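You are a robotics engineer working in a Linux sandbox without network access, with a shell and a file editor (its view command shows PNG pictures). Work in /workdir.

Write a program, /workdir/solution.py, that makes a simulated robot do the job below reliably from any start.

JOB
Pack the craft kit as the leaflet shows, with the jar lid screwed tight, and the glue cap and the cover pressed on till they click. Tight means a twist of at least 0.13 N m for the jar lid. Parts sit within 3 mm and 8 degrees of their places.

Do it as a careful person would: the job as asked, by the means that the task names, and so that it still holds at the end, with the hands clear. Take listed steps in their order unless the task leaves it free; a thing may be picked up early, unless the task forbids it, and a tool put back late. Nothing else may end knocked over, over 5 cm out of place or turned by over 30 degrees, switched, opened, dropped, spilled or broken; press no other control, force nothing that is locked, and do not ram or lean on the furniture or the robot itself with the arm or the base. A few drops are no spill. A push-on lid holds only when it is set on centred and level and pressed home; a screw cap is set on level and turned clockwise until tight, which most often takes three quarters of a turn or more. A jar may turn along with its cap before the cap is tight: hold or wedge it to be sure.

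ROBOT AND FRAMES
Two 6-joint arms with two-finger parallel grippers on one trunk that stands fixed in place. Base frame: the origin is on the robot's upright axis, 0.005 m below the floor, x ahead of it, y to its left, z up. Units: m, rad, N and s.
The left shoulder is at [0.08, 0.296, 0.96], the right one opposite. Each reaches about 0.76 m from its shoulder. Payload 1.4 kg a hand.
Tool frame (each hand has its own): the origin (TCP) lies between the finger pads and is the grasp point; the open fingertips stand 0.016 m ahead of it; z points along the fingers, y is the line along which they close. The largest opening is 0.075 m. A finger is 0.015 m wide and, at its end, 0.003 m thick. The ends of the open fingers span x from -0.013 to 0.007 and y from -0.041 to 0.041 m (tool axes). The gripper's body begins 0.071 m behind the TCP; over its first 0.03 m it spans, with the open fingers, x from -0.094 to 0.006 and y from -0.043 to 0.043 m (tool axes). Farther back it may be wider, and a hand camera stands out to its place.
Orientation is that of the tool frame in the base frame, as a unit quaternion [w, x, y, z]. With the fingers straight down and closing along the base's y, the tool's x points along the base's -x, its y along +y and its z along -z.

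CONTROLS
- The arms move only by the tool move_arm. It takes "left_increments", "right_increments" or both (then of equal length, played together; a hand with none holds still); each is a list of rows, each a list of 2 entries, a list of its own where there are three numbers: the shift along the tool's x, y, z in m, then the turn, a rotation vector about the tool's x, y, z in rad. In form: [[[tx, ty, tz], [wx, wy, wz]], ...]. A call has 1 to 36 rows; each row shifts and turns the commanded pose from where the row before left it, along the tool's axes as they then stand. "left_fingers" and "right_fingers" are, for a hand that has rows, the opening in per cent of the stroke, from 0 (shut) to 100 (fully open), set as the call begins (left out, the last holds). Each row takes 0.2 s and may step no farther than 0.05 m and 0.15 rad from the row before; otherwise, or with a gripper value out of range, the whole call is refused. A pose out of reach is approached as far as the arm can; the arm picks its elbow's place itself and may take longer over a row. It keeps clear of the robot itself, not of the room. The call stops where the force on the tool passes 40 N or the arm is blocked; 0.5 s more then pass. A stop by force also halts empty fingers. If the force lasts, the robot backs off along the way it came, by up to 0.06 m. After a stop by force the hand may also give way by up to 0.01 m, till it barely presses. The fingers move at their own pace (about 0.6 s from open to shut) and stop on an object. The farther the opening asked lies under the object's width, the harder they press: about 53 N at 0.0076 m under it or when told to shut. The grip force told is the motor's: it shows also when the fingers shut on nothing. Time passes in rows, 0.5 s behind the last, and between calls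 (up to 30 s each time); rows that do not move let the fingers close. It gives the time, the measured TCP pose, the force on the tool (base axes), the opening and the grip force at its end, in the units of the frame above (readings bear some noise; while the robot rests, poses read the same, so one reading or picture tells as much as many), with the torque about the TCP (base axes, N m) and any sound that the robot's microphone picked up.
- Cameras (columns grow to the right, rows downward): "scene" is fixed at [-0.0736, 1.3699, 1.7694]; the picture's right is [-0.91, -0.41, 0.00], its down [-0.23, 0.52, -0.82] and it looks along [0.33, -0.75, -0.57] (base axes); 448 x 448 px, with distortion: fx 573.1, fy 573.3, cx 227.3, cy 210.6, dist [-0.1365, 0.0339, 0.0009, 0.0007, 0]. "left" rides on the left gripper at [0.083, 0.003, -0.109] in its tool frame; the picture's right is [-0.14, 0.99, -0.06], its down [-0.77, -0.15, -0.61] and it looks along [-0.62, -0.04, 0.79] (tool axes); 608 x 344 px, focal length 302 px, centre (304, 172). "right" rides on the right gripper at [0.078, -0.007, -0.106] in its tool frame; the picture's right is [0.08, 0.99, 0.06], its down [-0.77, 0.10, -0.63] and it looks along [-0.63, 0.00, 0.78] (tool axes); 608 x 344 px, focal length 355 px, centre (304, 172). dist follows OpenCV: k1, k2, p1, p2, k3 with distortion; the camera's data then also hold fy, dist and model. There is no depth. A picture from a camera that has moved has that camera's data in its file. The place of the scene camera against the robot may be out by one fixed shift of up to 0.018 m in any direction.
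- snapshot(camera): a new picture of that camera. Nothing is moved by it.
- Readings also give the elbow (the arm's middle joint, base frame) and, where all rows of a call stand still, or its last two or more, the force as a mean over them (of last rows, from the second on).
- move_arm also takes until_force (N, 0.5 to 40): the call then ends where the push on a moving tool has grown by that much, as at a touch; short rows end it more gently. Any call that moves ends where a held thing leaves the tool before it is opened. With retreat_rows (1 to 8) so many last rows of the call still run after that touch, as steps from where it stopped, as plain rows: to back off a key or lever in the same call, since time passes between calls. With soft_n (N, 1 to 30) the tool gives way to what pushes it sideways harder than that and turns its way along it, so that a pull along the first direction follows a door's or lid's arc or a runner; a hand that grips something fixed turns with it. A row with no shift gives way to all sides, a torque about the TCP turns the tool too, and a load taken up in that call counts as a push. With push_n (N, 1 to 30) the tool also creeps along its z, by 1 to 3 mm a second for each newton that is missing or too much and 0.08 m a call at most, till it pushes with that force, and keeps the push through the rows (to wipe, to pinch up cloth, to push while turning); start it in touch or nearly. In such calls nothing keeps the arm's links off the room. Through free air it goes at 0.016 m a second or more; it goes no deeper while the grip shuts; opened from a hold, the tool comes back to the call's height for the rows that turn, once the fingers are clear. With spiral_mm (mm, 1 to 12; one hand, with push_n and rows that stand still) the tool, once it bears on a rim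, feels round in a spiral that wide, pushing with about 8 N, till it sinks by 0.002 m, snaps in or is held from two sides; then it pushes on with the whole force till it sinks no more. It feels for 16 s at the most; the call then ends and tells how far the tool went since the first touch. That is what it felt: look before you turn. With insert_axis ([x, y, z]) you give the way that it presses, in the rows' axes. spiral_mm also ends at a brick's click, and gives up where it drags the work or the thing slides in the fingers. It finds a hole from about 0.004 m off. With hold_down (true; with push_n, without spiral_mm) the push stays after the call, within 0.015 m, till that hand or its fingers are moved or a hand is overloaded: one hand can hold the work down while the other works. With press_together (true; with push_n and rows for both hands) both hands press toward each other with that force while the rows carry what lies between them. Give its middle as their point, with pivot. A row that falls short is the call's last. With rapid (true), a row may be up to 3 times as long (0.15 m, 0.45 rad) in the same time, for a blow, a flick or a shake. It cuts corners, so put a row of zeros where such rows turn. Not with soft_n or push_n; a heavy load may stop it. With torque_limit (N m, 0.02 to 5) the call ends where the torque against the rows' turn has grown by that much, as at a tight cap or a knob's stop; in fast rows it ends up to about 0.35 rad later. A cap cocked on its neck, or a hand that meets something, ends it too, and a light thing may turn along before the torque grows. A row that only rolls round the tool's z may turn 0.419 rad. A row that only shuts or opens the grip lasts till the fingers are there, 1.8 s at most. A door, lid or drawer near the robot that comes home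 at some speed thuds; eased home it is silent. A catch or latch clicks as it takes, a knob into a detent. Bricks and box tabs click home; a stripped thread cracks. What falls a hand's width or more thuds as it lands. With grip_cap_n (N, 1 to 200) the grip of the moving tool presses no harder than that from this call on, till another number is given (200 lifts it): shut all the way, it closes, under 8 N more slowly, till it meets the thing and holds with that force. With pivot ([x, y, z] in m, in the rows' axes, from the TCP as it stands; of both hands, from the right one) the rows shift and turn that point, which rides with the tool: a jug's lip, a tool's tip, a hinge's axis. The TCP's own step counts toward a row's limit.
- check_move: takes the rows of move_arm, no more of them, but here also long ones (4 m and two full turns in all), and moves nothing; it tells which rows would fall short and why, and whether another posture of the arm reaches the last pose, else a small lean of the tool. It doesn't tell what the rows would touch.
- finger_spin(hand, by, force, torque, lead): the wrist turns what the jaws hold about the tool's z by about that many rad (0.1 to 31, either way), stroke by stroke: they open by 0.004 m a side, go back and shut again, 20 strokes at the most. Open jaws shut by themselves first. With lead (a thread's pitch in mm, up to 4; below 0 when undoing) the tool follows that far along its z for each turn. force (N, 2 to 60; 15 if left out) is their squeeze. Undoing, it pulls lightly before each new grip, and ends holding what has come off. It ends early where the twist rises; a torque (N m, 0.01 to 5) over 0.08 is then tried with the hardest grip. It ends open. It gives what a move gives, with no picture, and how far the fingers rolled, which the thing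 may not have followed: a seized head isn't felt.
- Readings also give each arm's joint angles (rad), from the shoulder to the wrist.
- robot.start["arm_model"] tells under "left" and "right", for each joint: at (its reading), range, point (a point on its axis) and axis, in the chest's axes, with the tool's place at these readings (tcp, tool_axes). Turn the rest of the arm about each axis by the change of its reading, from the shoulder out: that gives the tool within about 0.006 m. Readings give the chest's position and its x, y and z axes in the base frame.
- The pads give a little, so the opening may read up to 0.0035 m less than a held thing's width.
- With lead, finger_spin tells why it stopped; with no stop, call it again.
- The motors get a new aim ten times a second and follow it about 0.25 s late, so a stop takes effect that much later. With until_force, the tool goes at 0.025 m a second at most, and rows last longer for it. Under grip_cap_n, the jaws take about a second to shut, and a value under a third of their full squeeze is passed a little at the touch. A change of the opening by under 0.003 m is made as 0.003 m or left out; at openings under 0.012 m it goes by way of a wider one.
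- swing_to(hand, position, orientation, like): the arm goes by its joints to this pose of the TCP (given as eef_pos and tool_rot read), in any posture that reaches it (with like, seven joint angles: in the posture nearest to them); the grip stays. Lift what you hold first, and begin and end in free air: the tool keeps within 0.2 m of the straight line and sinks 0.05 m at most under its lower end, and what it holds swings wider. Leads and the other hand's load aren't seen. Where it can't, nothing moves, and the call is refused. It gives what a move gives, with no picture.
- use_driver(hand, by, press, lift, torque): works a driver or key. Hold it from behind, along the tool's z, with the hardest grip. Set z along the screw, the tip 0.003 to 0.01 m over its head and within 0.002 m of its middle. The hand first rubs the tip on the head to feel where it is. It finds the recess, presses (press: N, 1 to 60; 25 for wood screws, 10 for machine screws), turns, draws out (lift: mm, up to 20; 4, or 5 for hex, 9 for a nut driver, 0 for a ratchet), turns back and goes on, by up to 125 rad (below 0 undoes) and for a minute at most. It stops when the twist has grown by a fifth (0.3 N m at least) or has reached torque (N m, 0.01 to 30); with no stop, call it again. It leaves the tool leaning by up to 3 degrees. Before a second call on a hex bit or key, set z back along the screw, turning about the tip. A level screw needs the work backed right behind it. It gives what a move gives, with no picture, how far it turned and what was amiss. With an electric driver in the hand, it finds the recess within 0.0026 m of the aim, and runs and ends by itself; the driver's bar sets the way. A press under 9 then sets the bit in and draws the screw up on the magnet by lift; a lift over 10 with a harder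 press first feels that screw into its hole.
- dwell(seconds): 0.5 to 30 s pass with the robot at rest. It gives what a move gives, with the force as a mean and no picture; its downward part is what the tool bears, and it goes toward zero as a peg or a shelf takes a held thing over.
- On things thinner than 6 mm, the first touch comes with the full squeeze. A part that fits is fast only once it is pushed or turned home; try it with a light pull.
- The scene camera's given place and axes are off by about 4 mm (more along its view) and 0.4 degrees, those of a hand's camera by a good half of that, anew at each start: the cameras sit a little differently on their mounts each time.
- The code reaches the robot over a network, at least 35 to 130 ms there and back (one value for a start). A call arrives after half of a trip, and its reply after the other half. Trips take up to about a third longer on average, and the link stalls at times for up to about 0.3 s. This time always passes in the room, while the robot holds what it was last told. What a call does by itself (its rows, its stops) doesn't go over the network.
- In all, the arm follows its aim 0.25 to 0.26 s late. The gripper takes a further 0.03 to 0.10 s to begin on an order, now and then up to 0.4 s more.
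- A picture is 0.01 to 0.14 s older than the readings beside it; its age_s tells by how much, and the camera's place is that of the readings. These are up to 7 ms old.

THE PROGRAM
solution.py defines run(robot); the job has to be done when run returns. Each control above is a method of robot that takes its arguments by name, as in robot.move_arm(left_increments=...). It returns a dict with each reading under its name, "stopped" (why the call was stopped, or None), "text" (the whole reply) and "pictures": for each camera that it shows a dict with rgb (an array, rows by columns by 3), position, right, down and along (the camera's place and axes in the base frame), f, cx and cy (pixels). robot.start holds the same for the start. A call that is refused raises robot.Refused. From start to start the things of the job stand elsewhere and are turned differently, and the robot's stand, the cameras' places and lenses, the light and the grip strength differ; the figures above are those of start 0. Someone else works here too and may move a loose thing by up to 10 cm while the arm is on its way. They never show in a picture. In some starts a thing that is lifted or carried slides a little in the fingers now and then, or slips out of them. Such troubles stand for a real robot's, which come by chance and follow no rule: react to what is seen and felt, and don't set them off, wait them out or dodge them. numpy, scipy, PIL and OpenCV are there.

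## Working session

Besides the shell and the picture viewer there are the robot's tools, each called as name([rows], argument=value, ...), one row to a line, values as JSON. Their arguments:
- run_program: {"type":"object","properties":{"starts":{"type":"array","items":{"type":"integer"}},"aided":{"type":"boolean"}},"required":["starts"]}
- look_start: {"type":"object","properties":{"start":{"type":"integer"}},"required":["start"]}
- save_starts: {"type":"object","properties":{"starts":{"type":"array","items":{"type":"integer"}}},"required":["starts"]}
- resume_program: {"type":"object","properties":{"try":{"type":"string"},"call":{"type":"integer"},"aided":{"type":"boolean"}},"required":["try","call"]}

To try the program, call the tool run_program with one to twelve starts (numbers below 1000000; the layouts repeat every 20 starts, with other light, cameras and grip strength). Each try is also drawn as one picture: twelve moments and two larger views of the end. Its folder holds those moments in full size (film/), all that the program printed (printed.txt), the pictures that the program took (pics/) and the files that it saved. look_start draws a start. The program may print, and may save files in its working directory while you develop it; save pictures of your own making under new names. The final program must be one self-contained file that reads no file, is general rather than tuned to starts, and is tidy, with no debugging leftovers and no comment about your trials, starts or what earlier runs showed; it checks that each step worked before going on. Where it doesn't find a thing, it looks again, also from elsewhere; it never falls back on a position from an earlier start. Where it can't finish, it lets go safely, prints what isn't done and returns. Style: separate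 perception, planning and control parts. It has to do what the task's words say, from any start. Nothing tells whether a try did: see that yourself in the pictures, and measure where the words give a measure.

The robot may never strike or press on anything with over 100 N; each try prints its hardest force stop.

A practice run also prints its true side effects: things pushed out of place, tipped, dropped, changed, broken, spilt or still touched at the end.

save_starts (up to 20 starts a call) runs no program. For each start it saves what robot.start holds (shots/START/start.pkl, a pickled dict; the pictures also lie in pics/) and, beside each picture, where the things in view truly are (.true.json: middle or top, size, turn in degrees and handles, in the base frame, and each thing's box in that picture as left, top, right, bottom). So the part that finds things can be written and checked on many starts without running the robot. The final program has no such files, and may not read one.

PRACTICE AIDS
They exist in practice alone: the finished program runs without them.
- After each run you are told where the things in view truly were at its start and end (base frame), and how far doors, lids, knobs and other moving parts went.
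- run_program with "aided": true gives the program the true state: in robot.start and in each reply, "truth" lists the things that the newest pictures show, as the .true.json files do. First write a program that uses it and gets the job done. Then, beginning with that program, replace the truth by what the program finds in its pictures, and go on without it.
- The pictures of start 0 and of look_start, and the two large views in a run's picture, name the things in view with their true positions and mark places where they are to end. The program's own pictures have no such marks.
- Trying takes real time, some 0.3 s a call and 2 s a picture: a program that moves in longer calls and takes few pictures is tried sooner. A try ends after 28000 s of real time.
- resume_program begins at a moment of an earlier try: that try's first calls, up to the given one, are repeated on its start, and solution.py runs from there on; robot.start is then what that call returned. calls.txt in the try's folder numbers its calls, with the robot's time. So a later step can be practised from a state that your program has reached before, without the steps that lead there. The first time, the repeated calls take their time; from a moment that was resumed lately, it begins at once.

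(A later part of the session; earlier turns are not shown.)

View /workdir/v/a.png

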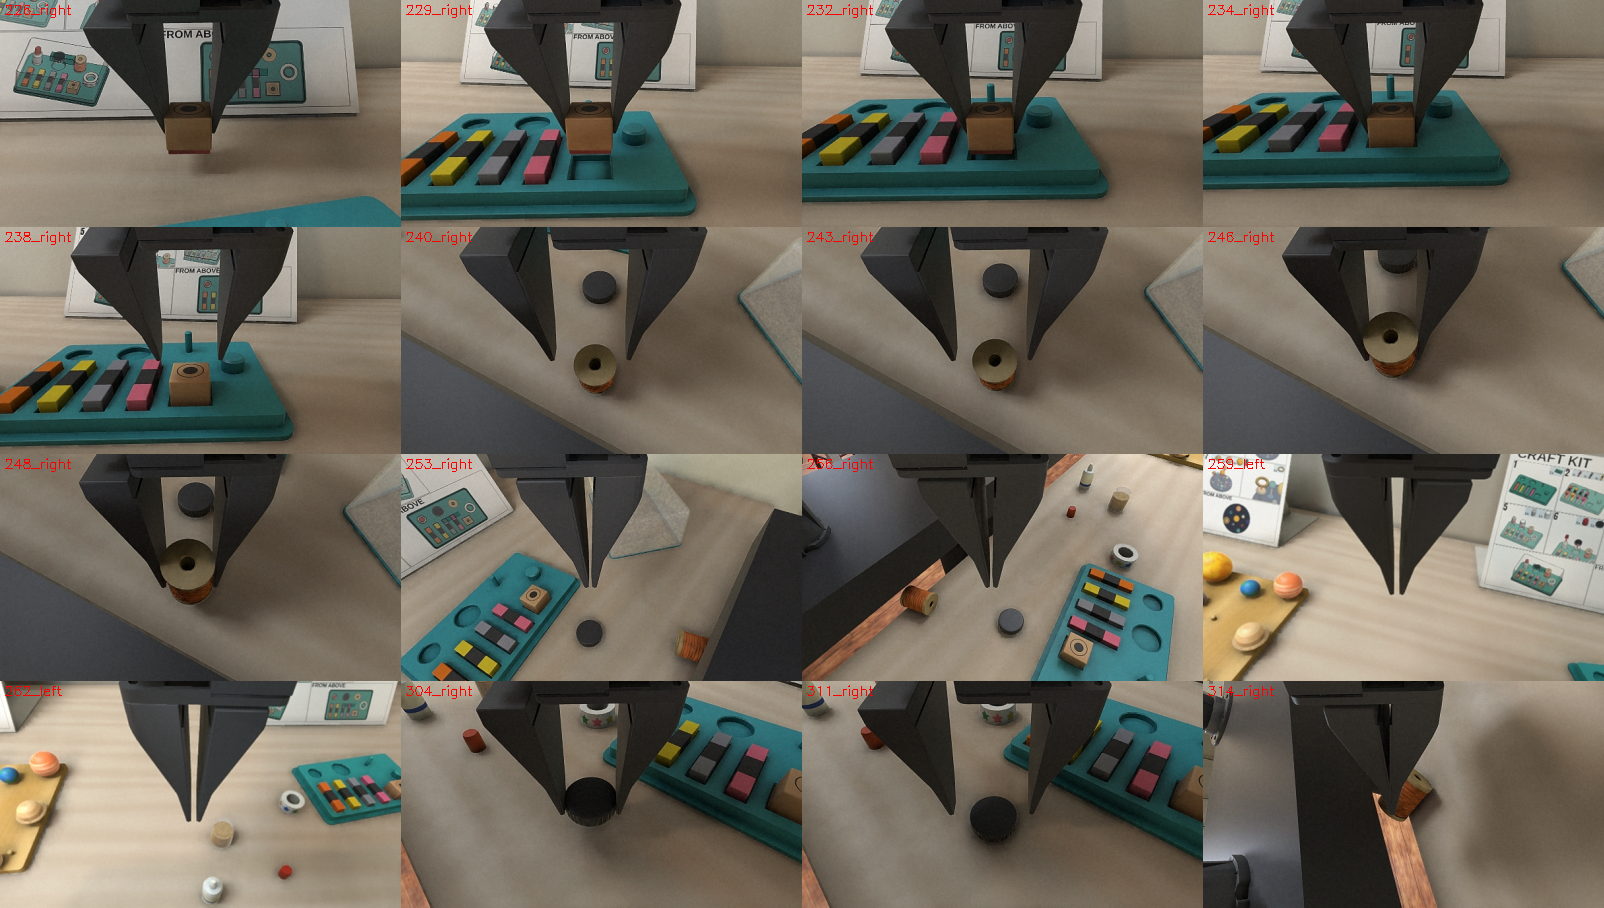

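```bash
cd /workdir && wc -l src/*.py && cat src/s6_control.py
```

```text
   168 src/s0_common.py
   141 src/s1_shapes.py
   161 src/s1b_kit.py
   195 src/s2_track.py
   117 src/s3_calib.py
   398 src/s4_find.py
   544 src/s5_plan.py
   541 src/s6_control.py
  2265 total
# ======================================================================================
# Control
# ======================================================================================

STILL = [[0, 0, 0], [0, 0, 0]]
DEAD_BAND = np.array([0.0003, 0.0025, 0.0009, 0.0026, 0.0034, 0.0037])  # how far each joint trails its aim
TOUCH, GUARD_FORCE = 9, 22  # N
HARDEST_GRIP = 200  # N
TIGHT = 0.14  # N m
TIGHTENING = [(34, 0.17), (35, 0.16), (36, 0.15), (36, TIGHT)]  # push (N) and twist (N m), as the jar keeps slipping
SCREWING = (2.5, 22)  # rad; a lid that binds sooner, or still doesn't after that, hasn't caught the thread
MOST_STEPS = 30  # for each part


class Setback(Exception):
    """A step didn't work out. weight is how many further steps that uses up."""

    def __init__(self, reason, weight=2):
        super().__init__(reason)
        self.weight = weight


class Arms:
    """Motions of the two arms, in calibrated poses."""

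    def __init__(self, robot, calibration):
        self.robot, self.calibration, self.readings = robot, calibration, robot.start
        self.slack = {hand: np.zeros(6) for hand in HANDS}
        self.push, self.clicked = 0.0, False

    def joints(self, hand):
        return backward(hand, tool_reading(self.readings, hand))

    def tool(self, hand):
        return self.calibration.tool_at(hand, self.joints(hand))

    def opening(self, hand):
        return self.readings[hand + "_opening"]

    def load(self, hand):
        """How hard the tool presses down. Along a stretched arm, the force read is mostly the joints' friction."""
        joints, force = self.joints(hand), np.array(self.readings[hand + "_wrist_force"])
        shoulder, _, wrist, _ = forward(hand, joints)[1]
        along = (wrist - shoulder) / norm((wrist - shoulder)[:2])
        return force[2] - (joints[2] < 0.8) * along[2] * (force[:2] @ along[:2])

    def look(self, hand):
        return self.calibration.place(View(self.robot.snapshot(camera=hand)["pictures"][hand], self.readings, hand))

    def play(self, hand, rows, opening=None, **options):
        if opening is not None:
            options[hand + "_fingers"] = float(np.clip(100 * opening / FULL_OPENING, 0, 100))
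        for k in range(0, len(rows), 36):
            try:
                self.readings = self.robot.move_arm(**{hand + "_increments": rows[k:k + 36]}, **options)
            except self.robot.Refused as refusal:
                raise Setback(f"refused: {refusal}") from refusal
            self.clicked |= bool(re.search("^heard.*(snap|click)", self.readings["text"], re.MULTILINE))
            if self.readings["stopped"]:
                raise Setback(self.readings["stopped"])

    def squeeze(self, hand, force):
        self.play(hand, [STILL] * 3, 0, grip_cap_n=force)

    def _aim(self, hand, aims, rest, **options):
        steps = [inverse(a) @ b for a, b in itertools.pairwise(forward(hand, aims)[0])]
        self.play(hand, [[s[:3, 3].tolist(), rotvec(s).tolist()] for s in steps] + [STILL] * rest, **options)

    def follow(self, hand, path, pace=0.04, swing=0.135, rest=1, **options):
        """Runs through the postures at up to pace metres and swing radians a row, easing in and out."""
        path = np.vstack([np.linspace(a, b, 4) for a, b in itertools.pairwise(path)])
        twists = np.array([twist_between(a, b) for a, b in itertools.pairwise(forward(hand, path)[0])])
        gone = np.r_[0, np.cumsum(np.maximum(norm(twists[:, :3]) / pace, norm(twists[:, 3:]) / swing) + 1e-9)]
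        speeds = np.r_[0.3, 0.7, np.ones(int(gone[-1]) - 1), 0.7, 0.3] if gone[-1] > 1 else np.ones(1)
        stops = np.r_[0, np.cumsum(speeds)] * gone[-1] / speeds.sum()
        path = np.stack([np.interp(stops, gone, column) for column in path.T], -1)
        aims = [path[0] + self.slack[hand]]
        for before, joints in itertools.pairwise(path):
            self.slack[hand] = np.clip(self.slack[hand] + 4 * (joints - before), -DEAD_BAND, DEAD_BAND)
            aims.append(joints + self.slack[hand])
        self._aim(hand, aims + self.push * give(hand, path), rest, **options)

    def straight(self, hand, *targets, pace=0.015, **options):
        poses = [nudged(a, t * twist_between(a, b)) for a, b in itertools.pairwise([self.tool(hand), *targets])
                 for t in np.linspace(0, 1, 6)]
        path = self.calibration.joints_for(hand, np.array(poses))
        self.follow(hand, [self.joints(hand), *limited(path[1:] + self.joints(hand) - path[0])], pace, **options)

    def lift(self, hand, height, **options):
        self.straight(hand, shifted(self.tool(hand), UP * height), **options)

    def reach(self, hand, target, tolerance, **options):
        """Goes straight to a pose in free air and makes up for what the soft joints leave."""
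        nearest = self.calibration.tool_at(hand, limited(self.calibration.joints_for(hand, target)))
        if norm((nearest - target)[:3, 3]) > 0.005:
            raise Setback("the arm doesn't reach")
        for gain in (1, 0.8, 0.7, 0.6):
            self.straight(hand, nudged(self.tool(hand), gain * twist_between(self.tool(hand), target)), **options)
            miss = twist_between(self.tool(hand), target)
            if norm(miss[:3] * [1, 1, 0.6]) < tolerance and norm(miss[3:]) < 12 * tolerance:
                return
            if self.load(hand) > TOUCH:
                break
        if norm(miss[:3]) > 0.005:
            raise Setback("the hand doesn't get to its place")

    def turn(self, hand, centre, angle, **options):
        """Turns about the upright through a point of the tool; returns whether a torque limit ended that, and where."""
        start, stopped = self.tool(hand), False
        axis = frame(apply(start, centre))
        try:
            self.straight(hand, *(axis @ upright(0, 0, 0, share * angle) @ inverse(axis) @ start
                                  for share in np.linspace(0.1, 1, 10)), swing=0.1, **options)
        except Setback as stop:
            if "torque grew" not in str(stop):
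                raise
            stopped = True
        return stopped, yaw_of(self.tool(hand) @ inverse(start))

    def bear(self, hand, force):
        """Presses straight down with this force on what the tool touches, or nearly touches."""
        for _ in range(11):
            joints, change = self.joints(hand), np.clip(force - self.load(hand), -12, 7)
            if abs(change) < 2:
                break
            self._aim(hand, joints + np.outer(self.load(hand) + np.linspace(0, change, 3), give(hand, joints)), 3)
        self.push = force

    def ease(self, hand):
        if self.load(hand) > 5:
            self.bear(hand, 2.5)
        self.push = 0.0


class Packer:
    """Carries the leaflet's steps out."""

    def __init__(self, robot):
        self.scene = Scene()
        self.calibration, self.space = self.scene.calibration, Space(self.scene)
        self.planner, self.arms = Planner(self.scene, self.space), Arms(robot, self.calibration)
        self.working, self.given_up = None, set()
        self.screwed = 0.0

    # ---- getting about and looking

    def travel(self, hand, joints, opening=None, pace=0.045):
        if self.working not in (None, hand):
            self.park()
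        scene, self.working = self.scene, hand
        load = scene.hull(scene.held, scene.in_hand) if scene.held else np.zeros((0, 3))
        path, short = self.space.route(hand, self.arms.joints(hand), limited(joints),
                                       self.arms.opening(hand) if opening is None else opening, load)
        if short > 0.02:
            raise Setback("no clear way")
        self.arms.follow(hand, path, pace, rest=2, opening=opening)

    def park(self):
        if self.working:
            self.travel(self.working, parked(self.working), 0.02)
        self.working = None

    def begin(self):
        """Parks the arms and measures the fingertips, against another background if they don't show well."""
        for hand in HANDS:
            views = [self.arms.look(hand)]
            for roll in (0, 0.7, -0.7):
                self.arms.follow(hand, [self.arms.joints(hand), parked(hand, roll)], rest=2)
                views.append(self.arms.look(hand))
                if self.calibration.see_fingers(views):
                    break
            if roll:
                self.arms.follow(hand, [self.arms.joints(hand), parked(hand)])

    def look_from(self, hand, joints):
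        self.travel(hand, joints, 0.003)
        return self.arms.look(hand)

    def observe(self, hand):
        """Looks, and returns the poses of the base and the loose parts that show."""
        view = self.arms.look(hand)
        base = self.scene.observe_base(view)
        return {BASE: None if base is None else level(base), **self.scene.observe_loose(view)}

    def survey(self):
        """Looks all over the table for the base and the missing parts; from the second time on, for fallen ones too."""
        scene = self.scene
        views = [self.look_from(hand, joints) for hand, joints in self.planner.lookouts()]
        self.calibration.see_table(views)
        if not scene.base_found:
            scene.find_base(views)
        if not scene.base_found:
            raise Setback("the base doesn't show", 6)
        missing = scene.missing()
        fallen = [stance for stance in FALLEN if stance.stances[0] in missing and self.planner.rounds > 1]
        scene.find_parts([self.calibration.place(view) for view in views], missing + fallen)
        self.space.learn()

    def search(self, part):
        """Looks for a part round where it was last."""
        place, views = self.scene.lost[part], []
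        for hand, joints in self.planner.lookouts_on(place):
            views.append(self.look_from(hand, joints))
            base = self.scene.observe_base(views[-1])
            if base is not None and part not in FASTENED and self.scene.observe_seated(views[-1], part, base):
                return
            if len(views) > 1:
                self.scene.find_parts(views, part.stances, around(place))
            if self.scene.stance(part):
                return

    def inspect(self, parts):
        """Makes sure that these parts sit in their seats. A cap or lid that does vouches for what is under it."""
        scene, doubts, sure = self.scene, dict.fromkeys(parts, 0), set()
        for hand, joints in self.planner.lookouts_on(self.calibration.base[:3, 3]):
            view = self.look_from(hand, joints)
            base = scene.observe_base(view)
            for part in parts if base is not None else ():
                verdict = part in sure or scene.observe_seated(view, part, base)
                doubts[part] += verdict is False
                if verdict:
                    sure |= {part, CARRIER.get(part, part)}
            if sure.issuperset(parts):
                return
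        wrong = [part for part in parts if part not in sure and doubts[part] > 1]
        for part in wrong:
            scene.lose(part, scene.seat(part))
        if wrong:
            raise Setback(f"the {wrong[0].name} isn't in its seat")

    # ---- taking and leaving

    def locate(self, move):
        """Looks at the part that the hand is near, and returns its pose if all is still about as planned."""
        before, seen = dict(self.scene.loose), self.observe(move.hand)
        if move.part in self.scene.seated and seen[BASE] is not None:
            seen[move.part] = self.scene.seat(move.part, seen[BASE])
        if seen.get(move.part) is None:
            self.scene.lose(move.part, move.start)
            raise Setback(f"the {move.part.name} isn't where it was")
        pose = turned_like(move.part, seen[move.part], move.start)
        change = twist_between(move.start, pose)
        if norm(change[:3]) > 0.012 or norm(change[3:]) > 0.15:
            raise Setback(f"the {move.part.name} has moved")
        for other, at in before.items():
            if other not in self.scene.loose or norm((self.scene.loose[other] - at)[:3, 3]) > 0.025:
                raise Setback(f"the {other.name} has moved", 0)
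        return pose

    def holds(self, move):
        """Whether anything is between the shut fingers; a part that has slid may hang by its neck."""
        return 0.005 < self.arms.opening(move.hand) < move.hold.width * self.scene.size + 0.006

    def grip(self, move):
        """Shuts the fingers on the part and returns its pose."""
        hand, arms = move.hand, self.arms
        standoff = self.planner.standoff(move.part, move.hold, move.start @ move.grasp)
        self.travel(hand, self.calibration.joints_for(hand, shifted(move.start @ move.grasp, standoff)),
                    self.planner.opening(move.hold))
        arms.reach(hand, shifted(self.locate(move) @ move.grasp, standoff - 0.008 * unit(standoff)), 0.0015)
        pose = self.locate(move)
        self.shut_on(move, pose)
        return pose

    def shut_on(self, move, pose):
        self.arms.reach(move.hand, pose @ move.grasp, 0.0012, pace=0.005, rest=2, until_force=GUARD_FORCE)
        self.arms.squeeze(move.hand, move.part.squeeze)
        if abs(self.arms.opening(move.hand) + 0.001 - move.hold.width * self.scene.size) > 0.0045:
            raise Setback(f"the fingers missed the {move.part.name}")

    def take(self, move):
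        """Grips the part, once more if the first grip is seen to be too far off for seating it, and lifts it."""
        scene, arms, hand = self.scene, self.arms, move.hand
        pose = self.grip(move)
        scene.observe_grip(arms.look(hand), move.part, pose, move.grasp)
        if move.kind == "seat" and norm((inverse(scene.in_hand) - move.grasp)[:3, 3] * [0.5, 0.5, 1]) > 0.0018:
            pose = arms.tool(hand) @ scene.in_hand
            arms.play(hand, [STILL] * 2, self.planner.opening(move.hold))
            self.shut_on(move, pose)
            scene.observe_grip(arms.look(hand), move.part, pose, move.grasp)
        arms.lift(hand, 0.025, pace=0.008, rest=2)
        scene.observe_held(arms.look(hand))

    def carry(self, move, height):
        """Brings the held part over its goal."""
        tool = shifted(self.planner.placing(move), UP * height)
        self.travel(move.hand, self.calibration.joints_for(move.hand, tool), pace=0.03)
        if not self.holds(move):
            raise Setback(f"the {move.part.name} has slipped out")

    def let_go(self, move):
        arms, hand = self.arms, move.hand
        arms.ease(hand)
        self.scene.held = None
        arms.play(hand, [STILL] * 2, self.planner.opening(move.hold) - 0.006 * (move.kind == "seat"))
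        tool, stance = arms.tool(hand), self.scene.stance(move.part) or move.part
        arms.straight(hand, shifted(tool, self.planner.standoff(stance, move.hold, tool)), pace=0.008, rest=2)

    def set_down(self, move):
        arms, scene = self.arms, self.scene
        self.carry(move, 0.025)
        view = arms.look(move.hand)
        scene.observe_base(view)
        scene.observe_held(view)
        tool = self.planner.placing(move)
        arms.reach(move.hand, shifted(tool, UP * 0.006), 0.0015, pace=0.005, until_force=GUARD_FORCE)
        if arms.load(move.hand) < TOUCH:
            arms.straight(move.hand, shifted(tool, UP * -0.002), pace=0.003)
        scene.leave(move.part, move.goal)
        self.let_go(move)
        self.observe(move.hand)

    # ---- the kinds of move

    def relay(self, move):
        """Carries a part to a resting place."""
        self.take(move)
        self.set_down(move)

    def slide(self, move):
        """Grips the base and draws it over the table."""
        arms, hand, lift = self.arms, move.hand, UP * 0.002
        self.grip(move)
        try:
            arms.straight(hand, shifted(arms.tool(hand), lift), shifted(move.goal @ move.grasp, lift), pace=0.008)
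        finally:
            self.calibration.loosen_base(0.01, arms.tool(hand) @ inverse(move.grasp))
        self.let_go(move)
        self.observe(hand)

    def drag(self, move):
        """Draws a thing that can't be gripped where it is with the closed fingertips."""
        scene, arms, hand = self.scene, self.arms, move.hand
        self.travel(hand, self.calibration.joints_for(hand, shifted(move.start @ move.grasp, UP * 0.025)), 0.0)
        tool, pull = self.locate(move) @ move.grasp, (move.goal - move.start)[:3, 3]
        arms.reach(hand, shifted(tool, UP * 0.003), 0.0015, pace=0.005)
        arms.bear(hand, 5)
        arms.straight(hand, shifted(arms.tool(hand), pull), pace=0.005)
        arms.ease(hand)
        arms.lift(hand, 0.04, pace=0.01, rest=2)
        scene.lose(move.part, move.goal)
        if move.part is not BASE:
            self.search(move.part)
            if (scene.loose.get(move.part, move.goal) - move.start)[:3, 3] @ unit(pull) < 0.006:
                raise Setback(f"the {move.part.name} didn't come along", 0)

    def seat(self, move):
        """Takes a part and puts it in its place in the kit."""
        part, scene = move.part, self.scene
        self.take(move)
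        self.insert(move)
        scene.seated[part] = scene.place(part)
        if part in (CAP, COVER):
            scene.fast.add(part)
        self.screwed = 0.0
        self.let_go(move)
        if part not in scene.fast:
            self.confirm(move)

    def screw(self, move):
        """One clockwise stroke on the lid.

        Once the lid binds, the hand bears down to hold the jar still. It has to meet the full twist twice, and then
        turns on a little.
        """
        arms, hand, pose = self.arms, move.hand, self.grip(move)
        centre, left = (inverse(arms.tool(hand)) @ pose)[:3, 3] * [1, 0, 1], -yaw_of(inverse(move.start) @ move.goal)
        hard, tight = TIGHTENING[int(np.clip((self.screwed - 10) / 2, 0, len(TIGHTENING) - 1))]
        arms.squeeze(hand, HARDEST_GRIP)
        stops = 0
        for push, twist, most in ((14, 0.05, left), (hard, tight, left), (hard, TIGHT, 0.6), (hard, 0.22, 0.7)):
            arms.bear(hand, push)
            stopped, gone = arms.turn(hand, centre, -min(left, most), torque_limit=twist)
            stops, left, self.screwed = stops + stopped, left + gone, self.screwed - gone
            if not stopped or left < 0.6:
                break
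        arms.ease(hand)
        if stops > 2 and self.screwed < SCREWING[0] or self.screwed > SCREWING[1]:
            arms.bear(hand, 14)
            arms.turn(hand, centre, -yaw_of(inverse(move.start) @ move.goal) - left + 0.3)
            arms.ease(hand)
            self.scene.unseat(LID, self.scene.seat(LID))
            raise Setback("the lid hasn't caught the thread")
        if stops > 2 and self.scene.fingertips_over(arms.look(hand), LID) > -0.0015:
            self.scene.fast.add(LID)
        self.let_go(move)
        self.confirm(move)

    # ---- putting a part into its seat

    def gauge(self, move, sunk=False):
        """Looks at the held part and its seat; returns the tool, the part and the seat as they appear."""
        scene, view = self.scene, self.arms.look(move.hand)
        base = scene.observe_base(view)
        rim_merges = move.part is COVER and (view.tool @ scene.in_hand)[2, 3] < self.calibration.table + 0.04
        if base is None or not (rim_merges or scene.observe_held(view, sunk) or sunk):
            raise Setback(f"lost sight of the {move.part.name} or its seat")
        pose = view.tool @ scene.in_hand
        seat = turned_like(move.part, scene.seat(move.part, base), pose)
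        if norm((seat - move.goal)[:3, 3]) > 0.02:
            raise Setback("the base has moved")
        return view.tool, pose, seat

    def line_up(self, move, offset, tolerance):
        """Corrects by sight till the part hangs level at this offset from its seat; returns the tool pose for that."""
        for attempt in range(7):
            tool, pose, seat = self.gauge(move)
            target, rim = shifted(seat, offset), move.part.shape.rim * self.scene.size
            aim, misses = target @ inverse(pose) @ tool, apply(target, rim) - apply(pose, rim)
            if norm(misses * [1, 1, 0.45]).max() < tolerance * (1 + 0.15 * attempt):
                return aim
            self.arms.reach(move.hand, aim, tolerance, pace=0.005, until_force=GUARD_FORCE)
        raise Setback(f"the {move.part.name} can't be lined up")

    def sink(self, move, aim, height):
        """Lowers the tool to aim; returns whether the part is felt and seen to reach this height over its seat."""
        arms, hand, size = self.arms, move.hand, self.scene.size
        above = shifted(aim, UP * ((arms.tool(hand) - aim)[2, 3] - 0.0015))
        arms.straight(hand, above, shifted(aim, UP * -0.002), pace=0.003, rest=2)
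        felt, entry = (arms.tool(hand) - aim)[2, 3], min(move.part.entry, 12) * size
        self.calibration.loosen_base(0.001)
        _, pose, seat = self.gauge(move, sunk=True)
        seen = apply(inverse(seat) @ pose, move.part.shape.rim * size)[:, 2] - height
        if move.part is SPOOL and not height:  # halfway down its post, it slides the rest when it is let go
            return seen.mean() < entry and np.ptp(seen) < entry
        on_the_rim = seen.mean() > (0.75 * (entry - height) - felt if move.part is LID else entry / 2)
        return felt < 0.0025 and seen.max() < 0.63 * entry and np.ptp(seen) < 0.46 * entry and not on_the_rim

    def insert(self, move):
        """Lowers the part into its seat. Further attempts aim off along the line of sight, the least sure direction."""
        part, hand, arms = move.part, move.hand, self.arms
        entry, rest = part.entry * self.scene.size, {LID: 0.0045, CAP: 0.0015, COVER: 0.002}.get(part, 0)
        hover, stages = entry + 0.003, (entry - 0.006, rest) if part is SPOOL else (rest,)
        self.carry(move, 0.075 if part is COVER else entry + 0.02)
        for aside in (0, 0, 0.0015, -0.0015):
            if part is COVER:
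                self.line_up(move, UP * 0.072, 0.003)
            ahead = unit(np.cross(arms.tool(hand)[:3, 1], UP))
            aim = self.line_up(move, UP * hover + aside * ahead, 0.0011 if part is COVER else 0.0008)
            sunk = all(self.sink(move, shifted(aim, UP * (height - hover)), height) for height in stages)
            if sunk and (part not in (CAP, COVER) or self.press_home(move)):
                return
            arms.ease(hand)
            arms.lift(hand, (aim - arms.tool(hand))[2, 3] + 0.003, pace=0.006)
        raise Setback(f"the {part.name} doesn't go in")

    def press_home(self, move):
        """Presses harder and harder till there is a click; returns whether there was one."""
        for force in (6, 12, 18, 24, 29, 33):
            if not self.arms.clicked:
                if force > 0.6 * move.part.squeeze:
                    self.arms.squeeze(move.hand, force / 0.6)
                self.arms.bear(move.hand, force)
        return self.arms.clicked

    def confirm(self, move):
        """Looks whether the part that was just let go sits right, from other sides too if that is in doubt."""
        view = self.arms.look(move.hand)
        base = self.scene.observe_base(view)
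        if base is None or not self.scene.observe_seated(view, move.part, base):
            if move.part in self.scene.loose:
                raise Setback(f"the {move.part.name} sits askew")
            self.inspect([move.part])

    # ---- the job

    def execute(self, move):
        self.arms.clicked = False
        try:
            getattr(self, move.kind)(move)
        except Setback:
            self.planner.failures.append((move.hand, (move.goal if self.scene.held else move.start) @ move.grasp))
            self.recover(move)
            if touched := [part for part in (move.part, CARRIER.get(move.part)) if part in self.scene.seated]:
                self.inspect(touched)
            raise

    def recover(self, move):
        """Leaves the hand empty and raised; a part that it still holds goes back to where it was taken."""
        scene, arms, hand = self.scene, self.arms, move.hand
        arms.ease(hand)
        if scene.held and self.holds(move):
            try:
                arms.lift(hand, 0.07 if move.part is COVER else 0.03, pace=0.008)
                return self.set_down(move._replace(kind="relay", goal=move.start))
            except Setback as setback:
                print(setback)
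        if scene.held:
            scene.lose(move.part, arms.tool(hand))
        if self.working == hand:
            arms.play(hand, [STILL] * 2, self.planner.opening(move.hold) if move.hold else 0)
            arms.lift(hand, 0.04, pace=0.01)

    def step(self, part):
        """Does the next thing that this part needs."""
        scene = self.scene
        if scene.base_found:
            for other in scene.missing():
                if other in scene.lost and (other is part or other not in self.given_up):
                    self.search(other)
        for _ in range(2):
            if not scene.base_found or part in scene.missing() or set(scene.missing()) - self.given_up:
                self.survey()
        self.given_up = set(scene.missing())
        if part in self.given_up:
            raise Setback(f"the {part.name} doesn't show", 12)
        if part not in scene.undone():
            return
        move = self.planner.next_move(part)
        if not move:
            self.survey()
            raise Setback(f"no way to get at the {part.name}", 10)
        if part is COVER and move.kind == "seat":
            self.inspect([other for other in scene.seated if other not in CARRIER.values()])
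        self.execute(move)

    def pack(self):
        """Works through the leaflet. When a part has used half of its steps up, the base is looked for anew."""
        self.begin()
        budget, doubted = dict.fromkeys(PARTS, MOST_STEPS), set()
        while (part := next(iter(self.scene.undone()), None)) and budget[part] > 0:
            if budget[part] < MOST_STEPS / 2 and part not in doubted:
                doubted.add(part)
                self.scene.base_found = False
            try:
                budget[part] -= 1
                self.step(part)
            except Setback as setback:
                budget[part] -= setback.weight
                print(setback)
        self.park()


def run(robot):
    packer = Packer(robot)
    try:
        packer.pack()
    except Setback as setback:
        print(setback)
    undone = packer.scene.undone()
    print("Not done: " + ", ".join(part.name for part in undone) if undone else "The kit is packed.")
```

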